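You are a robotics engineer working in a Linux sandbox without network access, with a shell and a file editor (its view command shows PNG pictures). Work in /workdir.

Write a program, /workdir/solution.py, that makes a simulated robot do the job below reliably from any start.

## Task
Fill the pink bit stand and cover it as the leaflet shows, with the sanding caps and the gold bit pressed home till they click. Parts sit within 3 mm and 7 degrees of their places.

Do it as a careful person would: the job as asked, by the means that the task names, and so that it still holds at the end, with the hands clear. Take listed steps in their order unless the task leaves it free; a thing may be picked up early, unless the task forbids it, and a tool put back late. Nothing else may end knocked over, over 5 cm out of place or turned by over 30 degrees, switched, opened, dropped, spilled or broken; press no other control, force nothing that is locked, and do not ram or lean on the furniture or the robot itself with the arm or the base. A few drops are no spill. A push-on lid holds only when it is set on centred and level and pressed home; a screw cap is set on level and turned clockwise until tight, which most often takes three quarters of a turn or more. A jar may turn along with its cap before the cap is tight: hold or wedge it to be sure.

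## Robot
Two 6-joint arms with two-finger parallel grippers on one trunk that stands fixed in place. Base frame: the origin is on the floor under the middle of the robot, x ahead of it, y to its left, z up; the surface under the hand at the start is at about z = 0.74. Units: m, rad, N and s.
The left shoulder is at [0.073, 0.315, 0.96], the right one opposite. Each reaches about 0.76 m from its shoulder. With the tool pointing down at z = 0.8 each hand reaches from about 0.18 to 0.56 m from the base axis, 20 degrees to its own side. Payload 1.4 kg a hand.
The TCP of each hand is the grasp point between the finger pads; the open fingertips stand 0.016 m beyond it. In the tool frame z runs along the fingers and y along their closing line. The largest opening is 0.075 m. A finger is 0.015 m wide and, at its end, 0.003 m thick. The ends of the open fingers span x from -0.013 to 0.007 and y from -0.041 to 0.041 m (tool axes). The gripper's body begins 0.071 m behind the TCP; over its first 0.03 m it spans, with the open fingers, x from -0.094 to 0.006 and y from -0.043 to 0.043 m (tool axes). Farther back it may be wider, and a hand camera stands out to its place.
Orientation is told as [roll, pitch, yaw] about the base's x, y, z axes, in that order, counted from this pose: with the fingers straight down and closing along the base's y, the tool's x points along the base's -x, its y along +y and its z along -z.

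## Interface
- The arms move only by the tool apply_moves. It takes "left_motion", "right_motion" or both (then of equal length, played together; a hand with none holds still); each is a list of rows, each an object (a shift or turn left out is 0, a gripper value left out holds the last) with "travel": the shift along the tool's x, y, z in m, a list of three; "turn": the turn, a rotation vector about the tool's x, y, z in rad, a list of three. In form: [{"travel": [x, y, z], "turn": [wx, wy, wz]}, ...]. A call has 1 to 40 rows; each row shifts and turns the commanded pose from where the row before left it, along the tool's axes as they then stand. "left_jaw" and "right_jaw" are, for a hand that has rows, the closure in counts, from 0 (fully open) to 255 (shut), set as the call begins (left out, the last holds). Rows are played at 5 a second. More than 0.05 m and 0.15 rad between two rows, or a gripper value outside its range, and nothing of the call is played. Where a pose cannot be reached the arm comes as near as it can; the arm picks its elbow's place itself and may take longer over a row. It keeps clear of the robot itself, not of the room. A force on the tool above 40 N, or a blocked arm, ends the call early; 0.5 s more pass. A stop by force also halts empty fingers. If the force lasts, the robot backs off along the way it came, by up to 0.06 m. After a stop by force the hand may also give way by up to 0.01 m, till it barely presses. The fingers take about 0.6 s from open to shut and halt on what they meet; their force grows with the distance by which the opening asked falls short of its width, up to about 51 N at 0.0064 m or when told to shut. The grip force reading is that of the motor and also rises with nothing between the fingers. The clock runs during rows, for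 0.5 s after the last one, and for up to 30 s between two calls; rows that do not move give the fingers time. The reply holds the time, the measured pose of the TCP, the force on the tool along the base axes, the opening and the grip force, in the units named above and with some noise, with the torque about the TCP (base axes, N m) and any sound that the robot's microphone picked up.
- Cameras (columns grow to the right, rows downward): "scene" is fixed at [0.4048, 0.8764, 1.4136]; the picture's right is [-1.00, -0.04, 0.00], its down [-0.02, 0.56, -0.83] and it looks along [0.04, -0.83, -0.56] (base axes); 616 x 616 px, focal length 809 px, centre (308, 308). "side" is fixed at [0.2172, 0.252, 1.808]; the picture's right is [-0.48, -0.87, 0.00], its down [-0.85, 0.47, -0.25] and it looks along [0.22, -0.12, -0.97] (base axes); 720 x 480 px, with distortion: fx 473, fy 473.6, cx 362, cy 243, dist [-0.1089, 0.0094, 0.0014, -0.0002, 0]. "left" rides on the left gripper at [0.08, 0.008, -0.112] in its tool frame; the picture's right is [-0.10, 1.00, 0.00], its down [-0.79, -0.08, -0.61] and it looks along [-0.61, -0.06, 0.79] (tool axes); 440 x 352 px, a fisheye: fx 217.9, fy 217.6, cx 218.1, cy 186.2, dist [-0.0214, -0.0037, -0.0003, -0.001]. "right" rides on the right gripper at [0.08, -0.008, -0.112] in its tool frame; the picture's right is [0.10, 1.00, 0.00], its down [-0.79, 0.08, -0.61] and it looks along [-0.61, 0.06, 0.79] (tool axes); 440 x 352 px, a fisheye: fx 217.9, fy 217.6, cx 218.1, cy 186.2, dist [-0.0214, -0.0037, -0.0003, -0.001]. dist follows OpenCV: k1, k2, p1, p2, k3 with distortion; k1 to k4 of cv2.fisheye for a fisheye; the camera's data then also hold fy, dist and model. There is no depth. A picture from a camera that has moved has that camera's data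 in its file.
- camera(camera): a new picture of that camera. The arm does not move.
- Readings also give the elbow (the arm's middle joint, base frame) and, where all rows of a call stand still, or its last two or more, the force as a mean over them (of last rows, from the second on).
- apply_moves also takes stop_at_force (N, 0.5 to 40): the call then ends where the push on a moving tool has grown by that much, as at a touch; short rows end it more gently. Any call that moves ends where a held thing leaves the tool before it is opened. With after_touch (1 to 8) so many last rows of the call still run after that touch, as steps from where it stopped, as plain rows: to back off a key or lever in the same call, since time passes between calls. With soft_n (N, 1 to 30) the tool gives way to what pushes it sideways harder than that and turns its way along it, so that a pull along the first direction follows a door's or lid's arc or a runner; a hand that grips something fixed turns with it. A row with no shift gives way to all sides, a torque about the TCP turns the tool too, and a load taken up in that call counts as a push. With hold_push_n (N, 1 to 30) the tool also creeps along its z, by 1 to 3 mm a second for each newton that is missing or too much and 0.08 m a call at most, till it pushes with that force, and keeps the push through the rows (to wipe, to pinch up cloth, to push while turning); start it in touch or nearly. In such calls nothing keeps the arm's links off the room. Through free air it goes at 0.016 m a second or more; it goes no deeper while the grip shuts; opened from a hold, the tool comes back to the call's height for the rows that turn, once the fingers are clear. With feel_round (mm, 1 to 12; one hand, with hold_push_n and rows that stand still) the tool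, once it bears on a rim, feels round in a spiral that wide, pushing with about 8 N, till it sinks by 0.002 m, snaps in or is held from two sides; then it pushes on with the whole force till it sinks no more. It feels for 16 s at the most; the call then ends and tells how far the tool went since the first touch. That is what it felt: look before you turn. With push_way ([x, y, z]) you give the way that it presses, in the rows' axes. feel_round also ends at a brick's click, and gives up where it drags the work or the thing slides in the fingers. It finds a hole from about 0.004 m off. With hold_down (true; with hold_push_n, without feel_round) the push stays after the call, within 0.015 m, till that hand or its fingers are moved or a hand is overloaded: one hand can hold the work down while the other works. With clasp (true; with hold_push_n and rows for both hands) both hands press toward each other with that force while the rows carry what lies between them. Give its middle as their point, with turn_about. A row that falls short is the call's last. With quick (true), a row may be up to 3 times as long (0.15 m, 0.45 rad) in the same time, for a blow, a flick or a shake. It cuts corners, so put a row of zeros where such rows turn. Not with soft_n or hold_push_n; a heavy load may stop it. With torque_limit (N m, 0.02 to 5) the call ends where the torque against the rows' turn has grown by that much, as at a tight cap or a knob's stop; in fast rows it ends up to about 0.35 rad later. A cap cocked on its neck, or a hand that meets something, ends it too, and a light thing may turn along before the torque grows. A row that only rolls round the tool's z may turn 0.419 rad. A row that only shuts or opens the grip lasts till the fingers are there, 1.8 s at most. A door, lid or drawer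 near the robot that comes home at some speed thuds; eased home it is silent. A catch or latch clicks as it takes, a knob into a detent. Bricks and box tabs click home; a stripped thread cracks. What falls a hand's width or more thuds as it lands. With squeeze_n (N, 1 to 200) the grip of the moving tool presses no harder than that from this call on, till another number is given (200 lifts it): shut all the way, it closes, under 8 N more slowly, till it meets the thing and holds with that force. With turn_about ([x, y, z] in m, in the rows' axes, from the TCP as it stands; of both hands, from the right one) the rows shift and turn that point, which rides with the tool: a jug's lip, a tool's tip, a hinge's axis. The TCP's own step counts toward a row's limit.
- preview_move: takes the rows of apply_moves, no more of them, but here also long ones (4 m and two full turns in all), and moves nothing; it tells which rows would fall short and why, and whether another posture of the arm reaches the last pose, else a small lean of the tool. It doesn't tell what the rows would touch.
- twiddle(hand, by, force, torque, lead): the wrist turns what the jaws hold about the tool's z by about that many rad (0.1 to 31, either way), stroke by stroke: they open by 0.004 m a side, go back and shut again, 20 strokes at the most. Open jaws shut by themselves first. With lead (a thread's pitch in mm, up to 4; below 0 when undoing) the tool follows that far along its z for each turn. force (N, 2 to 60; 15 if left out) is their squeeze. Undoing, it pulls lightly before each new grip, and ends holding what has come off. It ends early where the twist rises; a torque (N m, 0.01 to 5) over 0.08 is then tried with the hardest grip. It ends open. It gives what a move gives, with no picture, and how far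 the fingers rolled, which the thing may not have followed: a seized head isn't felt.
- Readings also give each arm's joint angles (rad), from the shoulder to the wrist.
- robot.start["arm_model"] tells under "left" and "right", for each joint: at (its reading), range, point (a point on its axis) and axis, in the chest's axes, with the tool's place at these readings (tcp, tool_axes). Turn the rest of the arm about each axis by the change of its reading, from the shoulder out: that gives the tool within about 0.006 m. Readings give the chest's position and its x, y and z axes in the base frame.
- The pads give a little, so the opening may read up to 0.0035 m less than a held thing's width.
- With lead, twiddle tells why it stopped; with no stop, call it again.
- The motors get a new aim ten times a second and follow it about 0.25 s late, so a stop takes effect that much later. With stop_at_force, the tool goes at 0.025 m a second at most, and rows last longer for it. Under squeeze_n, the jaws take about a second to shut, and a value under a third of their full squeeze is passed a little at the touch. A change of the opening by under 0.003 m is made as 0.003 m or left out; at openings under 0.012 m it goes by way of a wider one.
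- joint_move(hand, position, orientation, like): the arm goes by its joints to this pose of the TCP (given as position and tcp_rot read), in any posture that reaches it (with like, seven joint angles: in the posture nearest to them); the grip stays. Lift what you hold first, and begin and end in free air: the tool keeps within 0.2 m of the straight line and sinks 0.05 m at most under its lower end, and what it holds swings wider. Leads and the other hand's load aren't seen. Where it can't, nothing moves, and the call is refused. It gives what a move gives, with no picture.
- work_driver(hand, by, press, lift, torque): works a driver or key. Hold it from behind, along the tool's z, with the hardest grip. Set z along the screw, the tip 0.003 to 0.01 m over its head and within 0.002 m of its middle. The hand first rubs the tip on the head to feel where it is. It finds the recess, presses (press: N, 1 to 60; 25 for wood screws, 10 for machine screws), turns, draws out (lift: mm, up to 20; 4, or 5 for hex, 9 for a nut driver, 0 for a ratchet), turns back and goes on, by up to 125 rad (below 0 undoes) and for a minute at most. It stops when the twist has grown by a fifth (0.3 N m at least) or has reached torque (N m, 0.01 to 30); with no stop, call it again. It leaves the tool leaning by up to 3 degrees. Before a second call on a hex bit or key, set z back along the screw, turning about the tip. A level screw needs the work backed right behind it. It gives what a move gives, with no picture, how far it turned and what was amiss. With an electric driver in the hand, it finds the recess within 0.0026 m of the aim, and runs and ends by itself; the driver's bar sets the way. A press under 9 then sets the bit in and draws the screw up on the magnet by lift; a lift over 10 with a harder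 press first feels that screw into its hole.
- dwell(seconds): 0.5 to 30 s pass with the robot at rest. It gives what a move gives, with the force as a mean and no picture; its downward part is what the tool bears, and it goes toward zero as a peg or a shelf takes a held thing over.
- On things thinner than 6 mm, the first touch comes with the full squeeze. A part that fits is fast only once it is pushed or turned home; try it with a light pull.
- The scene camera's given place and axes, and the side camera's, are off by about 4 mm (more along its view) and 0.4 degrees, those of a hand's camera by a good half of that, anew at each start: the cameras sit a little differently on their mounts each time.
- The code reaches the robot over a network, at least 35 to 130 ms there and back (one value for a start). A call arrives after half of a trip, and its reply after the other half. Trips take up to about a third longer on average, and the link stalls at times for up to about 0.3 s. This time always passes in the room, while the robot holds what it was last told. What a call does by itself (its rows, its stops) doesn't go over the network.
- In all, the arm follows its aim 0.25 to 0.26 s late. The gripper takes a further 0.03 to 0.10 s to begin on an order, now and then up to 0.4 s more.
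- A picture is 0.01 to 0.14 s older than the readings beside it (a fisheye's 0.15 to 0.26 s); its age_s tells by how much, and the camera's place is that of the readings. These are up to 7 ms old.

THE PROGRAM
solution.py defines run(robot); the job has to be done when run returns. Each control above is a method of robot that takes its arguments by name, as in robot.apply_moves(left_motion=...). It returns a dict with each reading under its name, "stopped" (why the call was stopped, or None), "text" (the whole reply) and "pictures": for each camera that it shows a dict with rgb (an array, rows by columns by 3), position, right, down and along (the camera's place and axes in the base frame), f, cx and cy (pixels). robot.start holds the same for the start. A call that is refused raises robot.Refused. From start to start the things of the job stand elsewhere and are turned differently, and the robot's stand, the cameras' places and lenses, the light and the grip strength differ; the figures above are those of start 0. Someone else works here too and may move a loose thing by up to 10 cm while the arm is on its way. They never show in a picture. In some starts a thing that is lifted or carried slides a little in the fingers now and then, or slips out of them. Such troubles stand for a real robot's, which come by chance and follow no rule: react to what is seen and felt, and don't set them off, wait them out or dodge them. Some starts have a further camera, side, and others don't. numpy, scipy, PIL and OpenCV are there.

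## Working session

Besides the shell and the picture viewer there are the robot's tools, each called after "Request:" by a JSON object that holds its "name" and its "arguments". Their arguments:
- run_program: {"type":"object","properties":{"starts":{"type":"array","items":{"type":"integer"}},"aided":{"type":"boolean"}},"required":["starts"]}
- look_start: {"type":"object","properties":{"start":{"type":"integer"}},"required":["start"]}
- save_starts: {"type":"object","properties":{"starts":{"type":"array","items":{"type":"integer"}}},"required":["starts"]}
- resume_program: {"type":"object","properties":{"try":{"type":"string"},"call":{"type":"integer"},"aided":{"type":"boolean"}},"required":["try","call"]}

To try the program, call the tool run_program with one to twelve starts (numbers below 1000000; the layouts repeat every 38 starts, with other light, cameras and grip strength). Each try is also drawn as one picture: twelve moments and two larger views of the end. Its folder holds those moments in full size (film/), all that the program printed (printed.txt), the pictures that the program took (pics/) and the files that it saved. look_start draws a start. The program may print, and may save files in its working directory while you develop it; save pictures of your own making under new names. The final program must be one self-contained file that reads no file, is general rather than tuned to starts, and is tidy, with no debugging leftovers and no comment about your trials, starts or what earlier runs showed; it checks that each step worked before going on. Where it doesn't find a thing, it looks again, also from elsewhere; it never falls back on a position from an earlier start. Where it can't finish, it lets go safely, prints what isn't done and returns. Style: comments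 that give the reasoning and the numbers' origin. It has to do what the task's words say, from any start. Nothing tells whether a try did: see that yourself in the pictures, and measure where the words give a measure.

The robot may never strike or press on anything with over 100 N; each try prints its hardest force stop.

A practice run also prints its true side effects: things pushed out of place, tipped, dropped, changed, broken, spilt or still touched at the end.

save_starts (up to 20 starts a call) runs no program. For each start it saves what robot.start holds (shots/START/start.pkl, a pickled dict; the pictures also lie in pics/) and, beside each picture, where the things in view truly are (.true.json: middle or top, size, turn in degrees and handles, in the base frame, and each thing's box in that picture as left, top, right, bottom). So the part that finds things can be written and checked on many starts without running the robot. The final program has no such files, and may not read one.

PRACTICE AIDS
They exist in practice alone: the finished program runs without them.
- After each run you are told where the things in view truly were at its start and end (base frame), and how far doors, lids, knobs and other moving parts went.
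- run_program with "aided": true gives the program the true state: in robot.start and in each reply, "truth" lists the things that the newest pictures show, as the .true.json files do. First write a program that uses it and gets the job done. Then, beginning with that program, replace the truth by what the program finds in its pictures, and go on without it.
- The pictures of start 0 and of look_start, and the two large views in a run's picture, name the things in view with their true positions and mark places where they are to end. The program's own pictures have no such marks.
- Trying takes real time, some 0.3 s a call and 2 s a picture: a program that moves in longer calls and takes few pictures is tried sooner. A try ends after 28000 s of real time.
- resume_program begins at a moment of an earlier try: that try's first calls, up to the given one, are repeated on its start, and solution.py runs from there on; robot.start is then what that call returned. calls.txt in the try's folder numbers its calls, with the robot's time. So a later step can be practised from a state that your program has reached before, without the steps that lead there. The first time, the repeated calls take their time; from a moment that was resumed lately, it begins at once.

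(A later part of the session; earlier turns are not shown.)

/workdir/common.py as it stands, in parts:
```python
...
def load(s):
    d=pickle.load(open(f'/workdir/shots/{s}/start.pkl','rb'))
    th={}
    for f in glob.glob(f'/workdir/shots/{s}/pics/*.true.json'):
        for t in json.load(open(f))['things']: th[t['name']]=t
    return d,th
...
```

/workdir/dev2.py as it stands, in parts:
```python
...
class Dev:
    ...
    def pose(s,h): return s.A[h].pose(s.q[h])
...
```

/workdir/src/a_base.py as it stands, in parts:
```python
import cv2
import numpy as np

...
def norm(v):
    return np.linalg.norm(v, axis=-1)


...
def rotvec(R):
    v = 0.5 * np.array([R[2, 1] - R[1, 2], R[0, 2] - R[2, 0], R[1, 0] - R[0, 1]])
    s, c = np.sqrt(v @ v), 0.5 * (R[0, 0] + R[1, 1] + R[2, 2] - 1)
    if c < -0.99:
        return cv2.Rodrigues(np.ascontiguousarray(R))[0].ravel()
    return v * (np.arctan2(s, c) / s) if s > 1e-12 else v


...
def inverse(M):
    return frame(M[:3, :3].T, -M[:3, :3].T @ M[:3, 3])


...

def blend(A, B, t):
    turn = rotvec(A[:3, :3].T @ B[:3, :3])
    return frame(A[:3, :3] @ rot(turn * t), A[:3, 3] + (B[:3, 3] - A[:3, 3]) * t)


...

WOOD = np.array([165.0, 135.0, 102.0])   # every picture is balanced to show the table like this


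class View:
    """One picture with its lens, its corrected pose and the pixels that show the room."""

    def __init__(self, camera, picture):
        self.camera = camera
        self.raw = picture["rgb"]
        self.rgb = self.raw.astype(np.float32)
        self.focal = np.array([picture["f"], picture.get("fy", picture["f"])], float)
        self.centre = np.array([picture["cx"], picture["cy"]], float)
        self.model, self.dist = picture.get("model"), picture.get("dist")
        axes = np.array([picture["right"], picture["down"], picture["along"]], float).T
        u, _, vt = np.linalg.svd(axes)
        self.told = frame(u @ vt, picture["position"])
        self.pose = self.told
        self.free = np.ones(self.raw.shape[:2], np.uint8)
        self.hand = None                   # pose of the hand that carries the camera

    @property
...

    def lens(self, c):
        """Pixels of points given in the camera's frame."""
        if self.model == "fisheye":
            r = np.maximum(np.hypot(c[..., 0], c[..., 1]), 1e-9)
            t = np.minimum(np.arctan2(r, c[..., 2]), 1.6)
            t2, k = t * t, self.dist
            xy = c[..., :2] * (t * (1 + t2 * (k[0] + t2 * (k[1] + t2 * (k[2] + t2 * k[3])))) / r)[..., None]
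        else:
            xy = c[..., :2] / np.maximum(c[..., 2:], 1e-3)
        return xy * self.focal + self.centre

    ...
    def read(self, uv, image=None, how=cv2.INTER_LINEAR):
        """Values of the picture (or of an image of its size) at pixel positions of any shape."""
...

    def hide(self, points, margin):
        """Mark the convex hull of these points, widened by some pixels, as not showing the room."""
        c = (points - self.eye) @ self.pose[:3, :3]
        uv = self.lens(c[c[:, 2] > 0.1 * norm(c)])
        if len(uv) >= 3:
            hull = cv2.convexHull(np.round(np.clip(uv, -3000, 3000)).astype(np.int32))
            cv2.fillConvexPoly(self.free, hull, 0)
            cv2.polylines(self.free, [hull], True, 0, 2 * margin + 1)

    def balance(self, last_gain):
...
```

View /workdir/view/a.png

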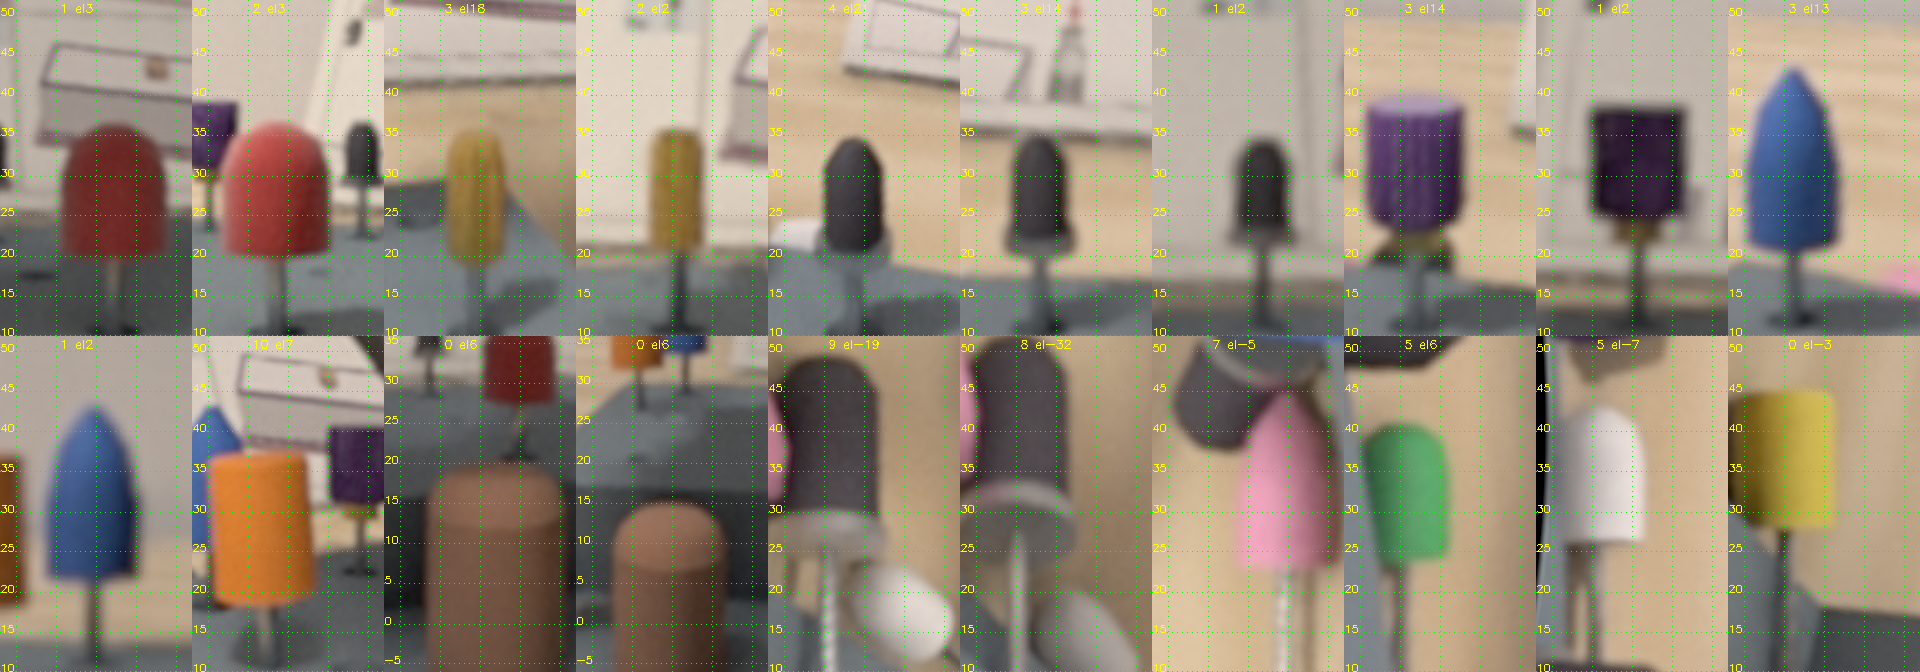

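View /workdir/view/b.png

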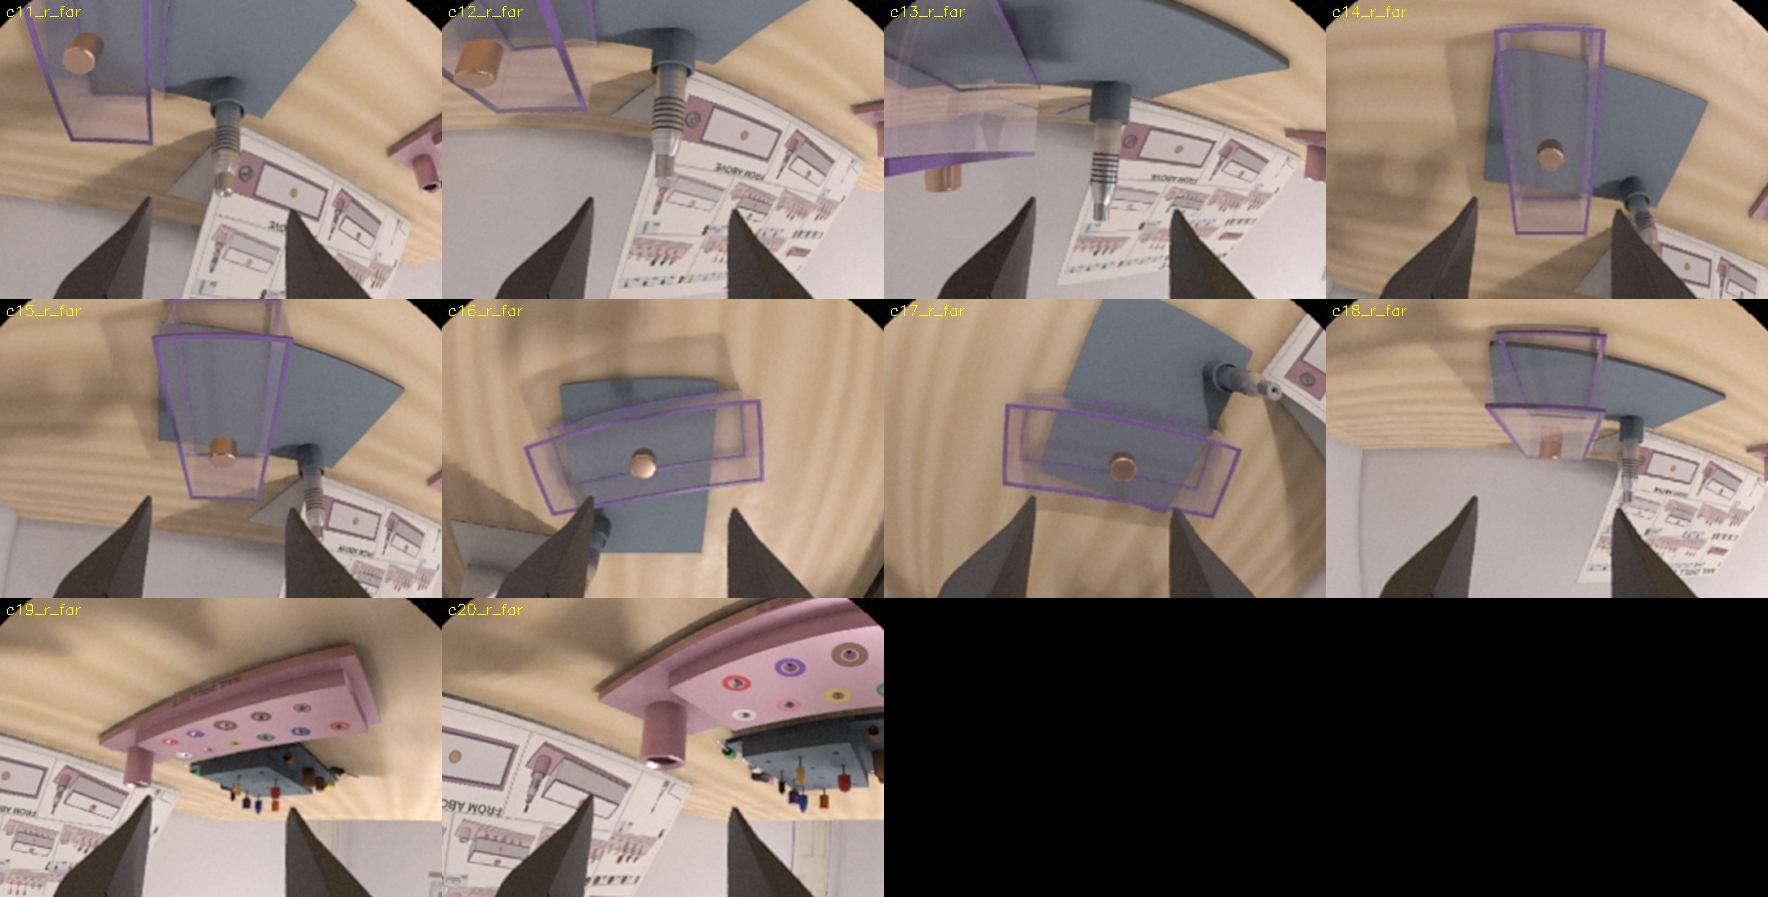

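```bash
cd /workdir && python3 - <<'EOF'
s=open('src/a_base.py').read()
s=s.replace("import cv2\n","import copy\n\nimport cv2\n",1)
s=s.replace('''def blend(A, B, t):''','''def twist(M):
    """The six numbers of a small motion."""
    return np.r_[M[:3, 3], rotvec(M[:3, :3])]


def blend(A, B, t):''')
s=s.replace('''        self.hand = None                   # pose of the hand that carries the camera
''','''        self.hands = {}                    # where both hands were when it was taken
        self.shared = {}                   # images derived from it, made when first needed
''')
s=s.replace('''    def lens(self, c):''','''    def seen_from(self, M):
        """The same picture, with its pose given in the frame M."""
        view = copy.copy(self)
        view.pose = inverse(M) @ self.pose
        return view

    def lens(self, c):''')
s=s.replace('''    def hide(self, points, margin):
        """Mark the convex hull of these points, widened by some pixels, as not showing the room."""
        c = (points - self.eye) @ self.pose[:3, :3]
        uv = self.lens(c[c[:, 2] > 0.1 * norm(c)])
        if len(uv) >= 3:
            hull = cv2.convexHull(np.round(np.clip(uv, -3000, 3000)).astype(np.int32))
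            cv2.fillConvexPoly(self.free, hull, 0)
            cv2.polylines(self.free, [hull], True, 0, 2 * margin + 1)
''','''    def without(self, clouds, margin):
        """The same picture, less the convex hulls of some point clouds widened by some pixels."""
        view = copy.copy(self)
        view.free = self.free.copy()
        for points in clouds:
            c = (points - self.eye) @ self.pose[:3, :3]
            uv = self.lens(c[c[:, 2] > 0.1 * norm(c)])
            if len(uv) >= 3:
                hull = cv2.convexHull(np.round(np.clip(uv, -3000, 3000)).astype(np.int32))
                cv2.fillConvexPoly(view.free, hull, 0)
                if margin:
                    cv2.polylines(view.free, [hull], True, 0, 2 * margin)
        return view
''')
s=s.replace('''        self.free = np.ones(self.raw.shape[:2], np.uint8)
''','''        self.free = np.zeros(self.raw.shape[:2], np.uint8)
        self.free[2:-2, 2:-2] = 1
        if self.model == "fisheye":        # its picture is round, and black in the corners
            v, u = np.indices(self.free.shape)
            self.free[np.hypot(u - self.centre[0], v - self.centre[1]) > FISHEYE_RIM * self.focal[0]] = 0
''')
s=s.replace('''

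class View:''','''FISHEYE_RIM = 1.0                        # radius of the lit part of a hand's picture, in focal lengths


class View:''').replace("like this\n\nFISH","like this\nFISH")
open('src/a_base.py','w').write(s)
EOF
sed -n '/^WOOD/,/^class View/p' src/a_base.py
python3 - <<'EOF'
from common import *
for s in range(0,38,4):
    d,_=load(s)
    for h in('left','right'):
        p=d['pictures'][h]; im=p['rgb'].max(-1); v,u=np.indices(im.shape); r=np.hypot(u-p['cx'],v-p['cy']); top=v<170
        prof=[im[top&(abs(r-k)<1)].mean() for k in range(180,260,2)]
        k=180+2*np.argmax(np.array(prof)<0.6*prof[0]); print(s,h,im.shape,p['f'],p['cx'],p['cy'],k,round(k/p['f'],3),end=' | ')
    print()
EOF
```

```text
WOOD = np.array([165.0, 135.0, 102.0])   # every picture is balanced to show the table like this
FISHEYE_RIM = 1.0                        # radius of the lit part of a hand's picture, in focal lengths


class View:
0 left (352, 440) 217.9 218.1 186.2 236 1.083 | 0 right (352, 440) 217.9 218.1 186.2 236 1.083 | 
4 left (352, 440) 217.9 218.1 186.2 236 1.083 | 4 right (352, 440) 217.9 218.1 186.2 236 1.083 | 
8 left (352, 440) 217.9 218.1 186.2 236 1.083 | 8 right (352, 440) 217.9 218.1 186.2 236 1.083 | 
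12 left (352, 440) 217.9 218.1 186.2 236 1.083 | 12 right (352, 440) 217.9 218.1 186.2 236 1.083 | 
16 left (352, 440) 217.9 218.1 186.2 236 1.083 | 16 right (352, 440) 217.9 218.1 186.2 236 1.083 | 
20 left (352, 440) 217.9 218.1 186.2 236 1.083 | 20 right (352, 440) 217.9 218.1 186.2 236 1.083 | 
24 left (352, 440) 217.9 218.1 186.2 236 1.083 | 24 right (352, 440) 217.9 218.1 186.2 236 1.083 | 
28 left (352, 440) 217.9 218.1 186.2 236 1.083 | 28 right (352, 440) 217.9 218.1 186.2 236 1.083 | 
32 left (352, 440) 217.9 218.1 186.2 236 1.083 | 32 right (352, 440) 217.9 218.1 186.2 236 1.083 | 
36 left (352, 440) 217.9 218.1 186.2 234 1.074 | 36 right (352, 440) 217.9 218.1 186.2 236 1.083 | 
```

```bash
cd /workdir; ls; wc -l src/*; cat src/a_base.py
```

```text
__pycache__
cal1.py
cal10.py
cal2.py
cal3.py
cal4.py
cal5.py
cal6.py
cal7.py
cal8.py
cal9.py
cal_0.pkl
cal_38.pkl
cal_76.pkl
cal_all.pkl
cal_arm.pkl
cal_e.pkl
cal_f.pkl
colors0.py
common.py
crop.py
dev.py
dev2.py
fing.py
ho1.py
kin.py
mont.py
mos.py
mos2.py
ov1.py
pics
prof.py
reach1.py
runs
shots
solution.py
src
start0
view
views_left.pkl
      0 src/__pycache__
    251 src/a_base.py
    140 src/b_arm.py
    179 src/c_marks.py
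    570 total
import copy

import cv2
import numpy as np

MM = 0.001
DEG = np.pi / 180
TABLE = 0.74                       # height of the table top; the world frame is tied to it
EX, EY, UP = np.eye(3)
HANDS = ("left", "right")
OTHER = {"left": "right", "right": "left"}
DOWN_POSE = np.diag([-1.0, 1.0, -1.0])   # tool axes when roll, pitch and yaw read zero


# ---------------------------------------------------------------- geometry

def unit(v):
    v = np.asarray(v, float)
    return v / np.maximum(np.linalg.norm(v, axis=-1, keepdims=True), 1e-12)


def norm(v):
    return np.linalg.norm(v, axis=-1)


def cross(a, b):
    """np.cross without its overhead, which dominates on arrays as small as these."""
    a, b = np.asarray(a, float), np.asarray(b, float)
    return a[..., [1, 2, 0]] * b[..., [2, 0, 1]] - a[..., [2, 0, 1]] * b[..., [1, 2, 0]]


def rot(v):
    return cv2.Rodrigues(np.array(v, float))[0]


def rotvec(R):
    v = 0.5 * np.array([R[2, 1] - R[1, 2], R[0, 2] - R[2, 0], R[1, 0] - R[0, 1]])
    s, c = np.sqrt(v @ v), 0.5 * (R[0, 0] + R[1, 1] + R[2, 2] - 1)
    if c < -0.99:
        return cv2.Rodrigues(np.ascontiguousarray(R))[0].ravel()
    return v * (np.arctan2(s, c) / s) if s > 1e-12 else v


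def angle(a, b):
    return np.arctan2(norm(cross(a, b)), np.sum(np.multiply(a, b), -1))


def turn_onto(a, b):
    """The least rotation that takes direction a to direction b."""
    return rot(unit(cross(a, b)) * angle(a, b))


def across(axis):
    """Two unit vectors square to an axis and to each other."""
    u = unit(cross(axis, EX if abs(axis[0]) < 0.8 else EY))
    return u, cross(axis, u)


def frame(R=None, p=(0, 0, 0)):
    M = np.eye(4)
    if R is not None:
        M[:3, :3] = R
    M[:3, 3] = p
    return M


def flat_frame(x, y, yaw):
    """Frame of a thing that stands on the table."""
    return frame(rot(UP * yaw), (x, y, TABLE))


def inverse(M):
    return frame(M[:3, :3].T, -M[:3, :3].T @ M[:3, 3])


def carry(M, points):
    return np.asarray(points, float) @ M[:3, :3].T + M[:3, 3]


def shifted(M, d):
    return frame(M[:3, :3], M[:3, 3] + d)


def nudge(v):
    """Small motion from six numbers: shift, then rotation vector."""
    return frame(rot(v[3:]), v[:3])


def twist(M):
    """The six numbers of a small motion."""
    return np.r_[M[:3, 3], rotvec(M[:3, :3])]


def blend(A, B, t):
    turn = rotvec(A[:3, :3].T @ B[:3, :3])
    return frame(A[:3, :3] @ rot(turn * t), A[:3, 3] + (B[:3, 3] - A[:3, 3]) * t)


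def gap(A, B):
    """Distance and angle between two poses."""
    return norm(A[:3, 3] - B[:3, 3]), norm(rotvec(A[:3, :3].T @ B[:3, :3]))


def circle(n):
    a = (np.arange(n) + 0.5) * 2 * np.pi / n
    return np.stack([np.cos(a), np.sin(a), 0 * a], 1)


def grid(xs, ys, z):
    return np.stack(np.broadcast_arrays(np.asarray(xs)[:, None], np.asarray(ys)[None, :], z), -1)


class Box:
    """A box given by two corners in a frame of its own."""

    def __init__(self, low, high, M=None):
        self.low, self.high = np.array(low, float), np.array(high, float)
        self.M = np.eye(4) if M is None else M

    def at(self, M):
        return Box(self.low, self.high, M @ self.M)

    def local(self, points):
        return (points - self.M[:3, 3]) @ self.M[:3, :3]

    def corners(self):
        pick = np.array([[i, j, k] for i in (0, 1) for j in (0, 1) for k in (0, 1)])
        return carry(self.M, np.where(pick, self.high, self.low))

    def distance(self, points):
        """Signed distance, negative inside."""
        p = self.local(points)
        d = np.maximum(self.low - p, p - self.high)
        return norm(np.maximum(d, 0)) + np.minimum(d.max(-1), 0)

    def entry(self, eye, points):
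        """Where the sight lines to the points enter the box (1 = at the point), inf if never."""
        o = self.local(eye)
        d = self.local(points) - o
        d = np.where(np.abs(d) < 1e-9, 1e-9, d)
        a, b = (self.low - o) / d, (self.high - o) / d
        near, far = np.minimum(a, b).max(-1), np.maximum(a, b).min(-1)
        return np.where((near < far) & (far > 0), near, np.inf)


# ---------------------------------------------------------------- pictures

WOOD = np.array([165.0, 135.0, 102.0])   # every picture is balanced to show the table like this
FISHEYE_RIM = 1.0                        # radius of the lit part of a hand's picture, in focal lengths


class View:
    """One picture with its lens, its corrected pose and the pixels that show the room."""

    def __init__(self, camera, picture):
        self.camera = camera
        self.raw = picture["rgb"]
        self.rgb = self.raw.astype(np.float32)
        self.focal = np.array([picture["f"], picture.get("fy", picture["f"])], float)
        self.centre = np.array([picture["cx"], picture["cy"]], float)
        self.model, self.dist = picture.get("model"), picture.get("dist")
        axes = np.array([picture["right"], picture["down"], picture["along"]], float).T
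        u, _, vt = np.linalg.svd(axes)
        self.told = frame(u @ vt, picture["position"])
        self.pose = self.told
        self.free = np.zeros(self.raw.shape[:2], np.uint8)
        self.free[2:-2, 2:-2] = 1
        if self.model == "fisheye":        # its picture is round, and black in the corners
            v, u = np.indices(self.free.shape)
            self.free[np.hypot(u - self.centre[0], v - self.centre[1]) > FISHEYE_RIM * self.focal[0]] = 0
        self.hands = {}                    # where both hands were when it was taken
        self.shared = {}                   # images derived from it, made when first needed

    @property
    def eye(self):
        return self.pose[:3, 3]

    def seen_from(self, M):
        """The same picture, with its pose given in the frame M."""
        view = copy.copy(self)
        view.pose = inverse(M) @ self.pose
        return view

    def lens(self, c):
        """Pixels of points given in the camera's frame."""
        if self.model == "fisheye":
            r = np.maximum(np.hypot(c[..., 0], c[..., 1]), 1e-9)
            t = np.minimum(np.arctan2(r, c[..., 2]), 1.6)
            t2, k = t * t, self.dist
            xy = c[..., :2] * (t * (1 + t2 * (k[0] + t2 * (k[1] + t2 * (k[2] + t2 * k[3])))) / r)[..., None]
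        else:
            xy = c[..., :2] / np.maximum(c[..., 2:], 1e-3)
        return xy * self.focal + self.centre

    def project(self, points):
        return self.lens((points - self.eye) @ self.pose[:3, :3])

    def rays(self, uv):
        """Unit sight lines of pixels, in the world's axes."""
        xy = (np.asarray(uv, float) - self.centre) / self.focal
        if self.model != "fisheye":
            c = unit(np.concatenate([xy, np.ones_like(xy[..., :1])], -1))
        else:
            bent = np.maximum(norm(xy), 1e-9)
            t, k = bent, self.dist
            for _ in range(5):
                t2 = np.minimum(t * t, 2.5)
                t = bent / (1 + t2 * (k[0] + t2 * (k[1] + t2 * (k[2] + t2 * k[3]))))
            c = np.concatenate([xy * (np.sin(t) / bent)[..., None], np.cos(t)[..., None]], -1)
        return c @ self.pose[:3, :3].T

    def scale(self, points):
        """Pixels per metre at these points."""
        return self.focal[0] / norm(points - self.eye)

    def read(self, uv, image=None, how=cv2.INTER_LINEAR):
        """Values of the picture (or of an image of its size) at pixel positions of any shape."""
        image = self.rgb if image is None else image
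        flat = np.asarray(uv, np.float32).reshape(-1, 2)
        n, width = len(flat), min(max(len(flat), 1), 4096)      # remap takes no longer rows
        padded = np.zeros((max(-(-n // width), 1) * width, 2), np.float32)
        padded[:n] = flat
        out = cv2.remap(image, padded.reshape(-1, width, 2), None, how)
        return out.reshape((-1,) + image.shape[2:])[:n].reshape(np.shape(uv)[:-1] + image.shape[2:])

    def shows(self, uv):
        return self.read(uv, self.free, cv2.INTER_NEAREST) > 0

    def without(self, clouds, margin):
        """The same picture, less the convex hulls of some point clouds widened by some pixels."""
        view = copy.copy(self)
        view.free = self.free.copy()
        for points in clouds:
            c = (points - self.eye) @ self.pose[:3, :3]
            uv = self.lens(c[c[:, 2] > 0.1 * norm(c)])
            if len(uv) >= 3:
                hull = cv2.convexHull(np.round(np.clip(uv, -3000, 3000)).astype(np.int32))
                cv2.fillConvexPoly(view.free, hull, 0)
                if margin:
                    cv2.polylines(view.free, [hull], True, 0, 2 * margin)
        return view

    def balance(self, last_gain):
        """Take out colour cast and exposure, with the bare wood as the reference."""
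        uv = self.project(grid(np.arange(0.24, 0.66, 0.006), np.arange(-0.5, 0.55, 0.006), TABLE))
        c = self.read(uv[self.shows(uv)])
        wood = c[(c[:, 0] > 1.02 * c[:, 1]) & (c[:, 0] < 1.45 * c[:, 1]) & (c[:, 1] > 1.1 * c[:, 2])
                 & (c[:, 0] > 60) & (c[:, 0] < 250)]
        gain = WOOD / np.median(wood, 0) if len(wood) > 200 else last_gain
        self.rgb = self.raw.astype(np.float32) * gain.astype(np.float32)
        return gainwc: src/__pycache__: Is a directory
```

```bash
cd /workdir; cat src/b_arm.py; cat src/c_marks.py
```

```text
from a_base import *


# ---------------------------------------------------------------- the arms
# Lengths and ranges are those of robot.start["arm_model"]. Both arms are built alike: a turn about
# the upright, three pitch joints, a yaw joint and a roll, whose axis passes 44 mm beside the TCP.

SHOULDER = {"left": np.array([0.06, 0.3, 0.96]), "right": np.array([0.06, -0.3, 0.96])}
UPPER_ARM, FOREARM, FOREARM_RISE, WRIST, HAND, HAND_OFFSET = 0.264, 0.245, 0.06, 0.074, 0.1663, 0.044
JOINT_AXES = (2, 1, 1, 1, 2, 0)
ELBOW_KINK = np.arctan2(FOREARM_RISE, FOREARM)
LOW_LIMIT = np.array([-2.0, -1.536, ELBOW_KINK + 0.2 - np.pi / 2, -1.536, -1.536, -2.06])
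HIGH_LIMIT = np.array([2.0, 2.06, 1.48, 1.536, 1.536, 2.06])


def spin(axis, angles):
    """Frames turned about one of their own axes, for an array of angles."""
    M = np.zeros(np.shape(angles) + (4, 4))
    a, b = (axis + 1) % 3, (axis + 2) % 3
    M[..., axis, axis] = M[..., 3, 3] = 1
    M[..., a, a] = M[..., b, b] = np.cos(angles)
    M[..., b, a] = np.sin(angles)
    M[..., a, b] = -M[..., b, a]
    return M


def twist_slopes(M, point):
    """Shift of a point and turn (world axes) for each of the six small motions of frame M."""
    R = M[:3, :3]
    return np.block([[R, cross(R.T, point - M[:3, 3]).T], [np.zeros((3, 3)), R]])


class Arm:
    """Kinematics of one arm, as its motors read it and as it truly is. The difference is a small
    motion ahead of each joint, one at the TCP and one at the camera's mount."""

    def __init__(self, hand):
        self.shoulder = SHOULDER[hand]
        steps = (self.shoulder, (0.02, 0, 0), (0, 0, UPPER_ARM), (FOREARM, 0, FOREARM_RISE), (WRIST, 0, 0), (0, 0, 0))
        self.links = [frame(None, p) for p in steps] + [frame(rot(EY * np.pi / 2), (HAND, 0, -HAND_OFFSET))]
        self.mount = np.eye(4)             # the camera in the tool's frame, as it is given
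        self.set_errors(np.zeros(48))

    def set_errors(self, x):
        small = [nudge(v) for v in x.reshape(8, 6)]
        self.true_links = [link @ e for link, e in zip(self.links, small)]
        self.true_mount = self.mount @ small[7]

    def chain(self, q, links):
        """The frames ahead of the six joints, then the tool's. q may hold many postures."""
        frames = [links[0]]
        for i, axis in enumerate(JOINT_AXES):
            frames.append(frames[-1] @ spin(axis, q[..., i]) @ links[i + 1])
        return frames

    def read_pose(self, q):
        return self.chain(q, self.links)[-1]

    def pose(self, q):
        return self.chain(q, self.true_links)[-1]

    def jacobian(self, q, point):
        frames = self.chain(q, self.true_links)
        return np.stack([twist_slopes(M, point)[:, 3 + axis] for M, axis in zip(frames, JOINT_AXES)], 1)

    def read_angles(self, M):
        """The posture (elbow up) in which the motors read the pose M."""
        x, z = M[..., :3, 0], M[..., :3, 2]
        w = M[..., :3, 3] - HAND * z - HAND_OFFSET * x - self.shoulder
        base = np.arctan2(w[..., 1], w[..., 0])
        R = spin(2, -base)[..., :3, :3] @ M[..., :3, :3]
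        pitch = np.arctan2(-R[..., 2, 2], R[..., 0, 2])
        yaw = np.arcsin(np.clip(R[..., 1, 2], -1, 1))
        R = (spin(2, -yaw) @ spin(1, -pitch))[..., :3, :3] @ R
        roll = np.arctan2(R[..., 1, 0], -R[..., 2, 0])
        out = np.hypot(w[..., 0], w[..., 1]) - 0.02 - WRIST * np.cos(pitch)
        up = w[..., 2] + WRIST * np.sin(pitch)
        fore = np.hypot(FOREARM, FOREARM_RISE)
        bend = np.arccos(np.clip((out * out + up * up - UPPER_ARM ** 2 - fore ** 2) / (2 * UPPER_ARM * fore), -1, 1))
        lean = np.arctan2(out, up) - np.arctan2(fore * np.sin(bend), UPPER_ARM + fore * np.cos(bend))
        elbow = bend + ELBOW_KINK - np.pi / 2
        return np.stack([base, lean, elbow, pitch - lean - elbow, yaw, roll], -1)

    def angles(self, M):
        """The posture in which the tool truly has the pose M."""
        q = self.read_angles(M)
        for _ in range(4):
            q = self.read_angles(self.read_pose(q) @ np.linalg.inv(self.pose(q)) @ M)
        return q


def leeway(q):
    """Least distance of a posture from the joints' limits; negative if it is out of reach."""
    return np.minimum(q - LOW_LIMIT, HIGH_LIMIT - q).min(-1)


def reading_pose(reply, hand):
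    roll, pitch, yaw = reply[hand + "_tcp_rot"]
    return frame(rot(UP * yaw) @ rot(EY * pitch) @ rot(EX * roll) @ DOWN_POSE, reply[hand + "_position"])


# ---------------------------------------------------------------- the shape of a hand
# From the robot's data and from pictures that one hand took of the other. A finger is a wedge:
# straight on the camera's side, flaring on the other, and thicker toward its root.

TIP, FINGER_EDGE, WIDE_OPEN = 0.016, 0.007, 0.075
FINGER_Z = np.array([-0.071, -0.052, -0.046, -0.033, -0.012, TIP])
FINGER_FLARE = np.array([-0.094, -0.094, -0.072, -0.052, -0.031, -0.004])
FINGER_THICK = np.array([0.030, 0.029, 0.025, 0.017, 0.007, 0.0025])
HAND_BOXES = [Box((-0.094, -0.050, -0.100), (0.007, 0.050, -0.062)),      # body
              Box((-0.076, -0.032, -0.200), (-0.012, 0.032, -0.100)),     # motor and roll joint
              Box((-0.012, -0.010, -0.130), (0.070, 0.010, -0.112)),      # camera's boom
              Box((0.070, -0.020, -0.137), (0.102, 0.020, -0.103))]       # camera


def finger_distance(p, opening):
    """Signed distance of points (tool frame) from the nearer finger."""
    x, y, z = p[..., 0], np.abs(p[..., 1]) - opening / 2, p[..., 2]
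    # The factors are the cosines of the two slanted faces.
    flare = 0.7 * (np.interp(z, FINGER_Z, FINGER_FLARE) - x)
    outer = 0.95 * (y - np.interp(z, FINGER_Z, FINGER_THICK))
    d = np.stack([np.maximum(x - FINGER_EDGE, flare), np.maximum(-y, outer), np.maximum(z - TIP, FINGER_Z[0] - z)], -1)
    return norm(np.maximum(d, 0)) + np.minimum(d.max(-1), 0)


def hand_distance(p, opening):
    return np.min([finger_distance(p, opening)] + [box.distance(p) for box in HAND_BOXES], 0)


def hand_points(opening):
    """Points on the edges of a hand, dense at the fingertips."""
    points = []
    for z in (TIP, 0.012, 0.007, 0.001, -0.005, -0.012, -0.022, -0.033, -0.046, -0.052):
        flare, thick = np.interp(z, FINGER_Z, FINGER_FLARE), np.interp(z, FINGER_Z, FINGER_THICK)
        points += [(x, side * (opening / 2 + y), z) for x in np.linspace(flare, FINGER_EDGE, 4)
                   for y in (0, thick) for side in (-1, 1)]
    for box in HAND_BOXES:
        xs, ys, zs = np.linspace(box.low, box.high, 3).T
        points += [(x, y, z) for x in xs for y in ys for z in zs]
    return np.array(points)
from a_base import *


# ---------------------------------------------------------------- the two landmarks
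# Sizes are measured from pictures, in frames on the table under the middle of each block.

STAND_TOP = 20 * MM
STAND_BOXES = [Box((-0.103, -0.042, 0), (0.152, 0.042, 0.006)),
               Box((-0.093, -0.032, 0), (0.093, 0.032, STAND_TOP))]
CUP = np.array([0.125, 0, 0.050])            # middle of the cup's rim
CUP_BOX = Box((0.110, -0.015, 0), (0.140, 0.015, 0.050))
STAND_COLOUR = np.array([120.0, 88.0, 96.0])
# The leaflet's plan: for each bit its hole (mm), and the radius and colour of the ring round it.
RINGS = {"orange": (-75, 16, 8, (180, 96, 58)), "blue": (-45, 16, 7.8, (61, 74, 139)),
         "green": (-15, 16, 7.8, (70, 112, 73)), "yellow": (15, 16, 8, (180, 153, 73)),
         "pink": (45, 16, 8, (183, 113, 141)), "white": (75, 16, 8, (189, 178, 181)),
         "small mandrel": (-60, -16, 5.5, (102, 67, 57)), "medium mandrel": (-30, -16, 7, (102, 67, 57)),
         "large mandrel": (0, -16, 8.7, (102, 67, 57)), "purple": (30, -16, 7.8, (86, 53, 107)),
         "red": (60, -16, 7.8, (137, 50, 54))}
HOLES = {name: np.array([x * MM, y * MM, STAND_TOP]) for name, (x, y, _, _) in RINGS.items()}

TRAY_TOP = 20 * MM
LEDGE = 6 * MM
TRAY_BOXES = [Box((-0.086, -0.066, 0), (0.060, 0.066, LEDGE)),
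              Box((-0.048, -0.066, 0), (0.048, 0.066, TRAY_TOP))]
TRAY_COLOUR = np.array([68.0, 77.0, 84.0])


def tint(colour, against):
    """Weights that see a colour but give zero for another one in any light or shade."""
    b = unit(against)
    return unit(colour - (colour @ b) * b)


class Edges:
    """Points on the edges of a thing: place, tangent, outward direction, and the colour weights
    under which the picture gets darker on the way out."""

    def __init__(self, point, tangent, outward, weight):
        self.point = np.reshape(point, (-1, 3))
        self.tangent, self.outward, self.weight = (
            np.broadcast_to(a, self.point.shape) for a in (tangent, outward, weight))

    def fields(self):
        return self.point, self.tangent, self.outward, self.weight

    def only(self, keep):
        return Edges(*(a[keep] for a in self.fields()))

    def at(self, M):
        R = M[:3, :3]
        return Edges(carry(M, self.point), self.tangent @ R.T, self.outward @ R.T, self.weight)

    @staticmethod
    def join(many):
        return Edges(*(np.concatenate(a) for a in zip(*(e.fields() for e in many))))

    def in_picture(self, view):
        """Pixel positions and outward unit normals."""
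        uv = view.project(self.point)
        t = unit(view.project(self.point + MM * self.tangent) - uv)
        n = np.stack([t[:, 1], -t[:, 0]], 1)
        out = view.project(self.point + MM * self.outward) - uv
        return uv, n * np.where(np.sum(n * out, 1) < 0, -1, 1)[:, None]


def ring_edges(centre, radius, weight, n=14):
    c = circle(n)
    return Edges(centre + radius * c, cross(UP, c), c, weight)


def outline(boxes, eye, weight, feet=True, step=5 * MM):
    """Edges along which boxes (in their common frame, as is the eye) stand out against the table."""
    found = []
    for box in boxes:
        for a, b in ((0, 1), (1, 0)):
            for side, bound in ((-1, box.low), (1, box.high)):
                facing = (eye[a] - bound[a]) * side > 0
                if facing and not feet:
                    continue
                p = np.zeros((int((box.high[b] - box.low[b]) / step), 3))
                p[:, a], p[:, 2] = bound[a], box.low[2] if facing else box.high[2]
                p[:, b] = np.linspace(box.low[b] + 3 * MM, box.high[b] - 3 * MM, len(p))
                found.append(Edges(p, np.eye(3)[b], side * np.eye(3)[a], weight))
    edges = Edges.join(found)
    beside = edges.point + 1.5 * MM * edges.outward
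    return edges.only(np.all([box.entry(eye, beside) == np.inf for box in boxes], 0))


def stand_edges(eye):
    rings = Edges.join([ring_edges(HOLES[name], r * MM, tint(np.array(c, float), STAND_COLOUR))
                        for name, (_, _, r, c) in RINGS.items()])
    # The polished sides mirror the table, so only top edges serve.
    rim = outline(STAND_BOXES, eye, -tint(WOOD, STAND_COLOUR), feet=False, step=8 * MM)
    edges = Edges.join([rings, rim])
    return edges.only(CUP_BOX.entry(eye, edges.point) == np.inf)


def tray_edges(eye):
    return outline(TRAY_BOXES, eye, -tint(WOOD, TRAY_COLOUR))


def edge_strengths(view, uv, normal, weight, offsets):
    """Fall of the weighted colour, per pixel, at offsets along the normals."""
    along = np.stack([-normal[:, 1], normal[:, 0]], 1)
    step = offsets[1] - offsets[0]
    pad = int(np.ceil(2.4 / step))
    u = offsets[0] + step * np.arange(-pad, len(offsets) + pad)
    line = uv[:, None] + u[None, :, None] * normal[:, None]
    colours = sum(view.read(line + k * along[:, None]) for k in (-0.8, 0, 0.8)) / 3
    profile = np.einsum("nuc,nc->nu", colours, weight)
    x = step * np.arange(-pad, pad + 1)
    kernel = -x * np.exp(-x * x / (2 * 0.8 ** 2))
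    kernel /= np.sum(-x * kernel)
    return np.lib.stride_tricks.sliding_window_view(profile, len(x), 1) @ kernel


def strongest(strength, offsets):
    """Place and height of each row's peak, and whether it lies inside the row."""
    i = strength.argmax(1)
    inside = (i > 0) & (i < len(offsets) - 1)
    i = np.clip(i, 1, len(offsets) - 2)
    a, b, c = (strength[np.arange(len(i)), i + k] for k in (-1, 0, 1))
    fine = np.clip(0.5 * (a - c) / np.minimum(a - 2 * b + c, -1e-6), -1, 1)
    return offsets[i] + fine * (offsets[1] - offsets[0]), b, inside


def find_edges(view, edges, reach):
    """Where the edges really show, within reach pixels: (which, pixel, normal, trust)."""
    uv, normal = edges.in_picture(view)
    offsets = np.arange(-reach, reach + 0.1, 0.5)
    place, height, inside = strongest(edge_strengths(view, uv, normal, edges.weight, offsets), offsets)
    uv = uv + place[:, None] * normal
    ok = inside & (height > 1.5) & view.shows(uv + 2 * normal) & view.shows(uv - 2 * normal)
    return ok, uv[ok], normal[ok], np.minimum(height[ok] / 6, 1)


def edge_votes(view, edges, reach):
    """Mean edge strength (capped, 0 to 1) for every shift of the outline up to reach pixels."""
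    if not hasattr(view, "slopes"):
        soft = cv2.GaussianBlur(view.rgb, (0, 0), 1.0)
        free = view.free[..., None].astype(np.float32) / 8
        view.slopes = np.concatenate([cv2.Sobel(soft, -1, 1, 0) * free, cv2.Sobel(soft, -1, 0, 1) * free], 2)
    pad = 2 * reach
    slopes = cv2.copyMakeBorder(view.slopes, pad, pad, pad, pad, cv2.BORDER_CONSTANT)
    uv, normal = edges.in_picture(view)
    weight = -(normal[:, :, None] * edges.weight[:, None, :]).reshape(-1, 6).astype(np.float32)
    votes = np.zeros((pad + 1, pad + 1), np.float32)
    for (u, v), w in zip(np.round(uv).astype(int) + reach, weight):
        patch = slopes[max(v, 0):v + pad + 1, max(u, 0):u + pad + 1]
        if patch.shape[:2] == votes.shape:
            votes += np.clip(patch @ w, -2, 4)
    return votes / 4


def coarse_align(view, edges, reach, rolls):
    """Turn the view's pose until the edges lie roughly where they show. Returns the votes won."""
    start, best = view.pose, (-np.inf, None)
    for roll in rolls:
        view.pose = start @ frame(rot(UP * roll))
        votes = edge_votes(view, edges, reach)
        v, u = np.unravel_index(votes.argmax(), votes.shape)
        if votes[v, u] > best[0]:
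            best = votes[v, u], view.pose, np.array([u, v]) - reach
    view.pose = best[1]
    uv = view.project(edges.point)
    seen = view.shows(uv + best[2])
    if seen.sum() >= 10:
        a, b = view.rays(uv[seen] + best[2]), view.rays(uv[seen])
        u, _, vt = np.linalg.svd(b.T @ a)
        R = u @ np.diag([1, 1, np.linalg.det(u @ vt)]) @ vt
        view.pose = frame(R @ view.pose[:3, :3], view.eye)
    return best[0]


def pixel_slopes(view, points, normal):
    """Change of the pixel along each normal when each point moves along the world's axes."""
    uv = view.project(points)
    return np.stack([np.sum((view.project(points + 1e-4 * e) - uv) * normal, 1) / 1e-4 for e in np.eye(3)], 1)
```

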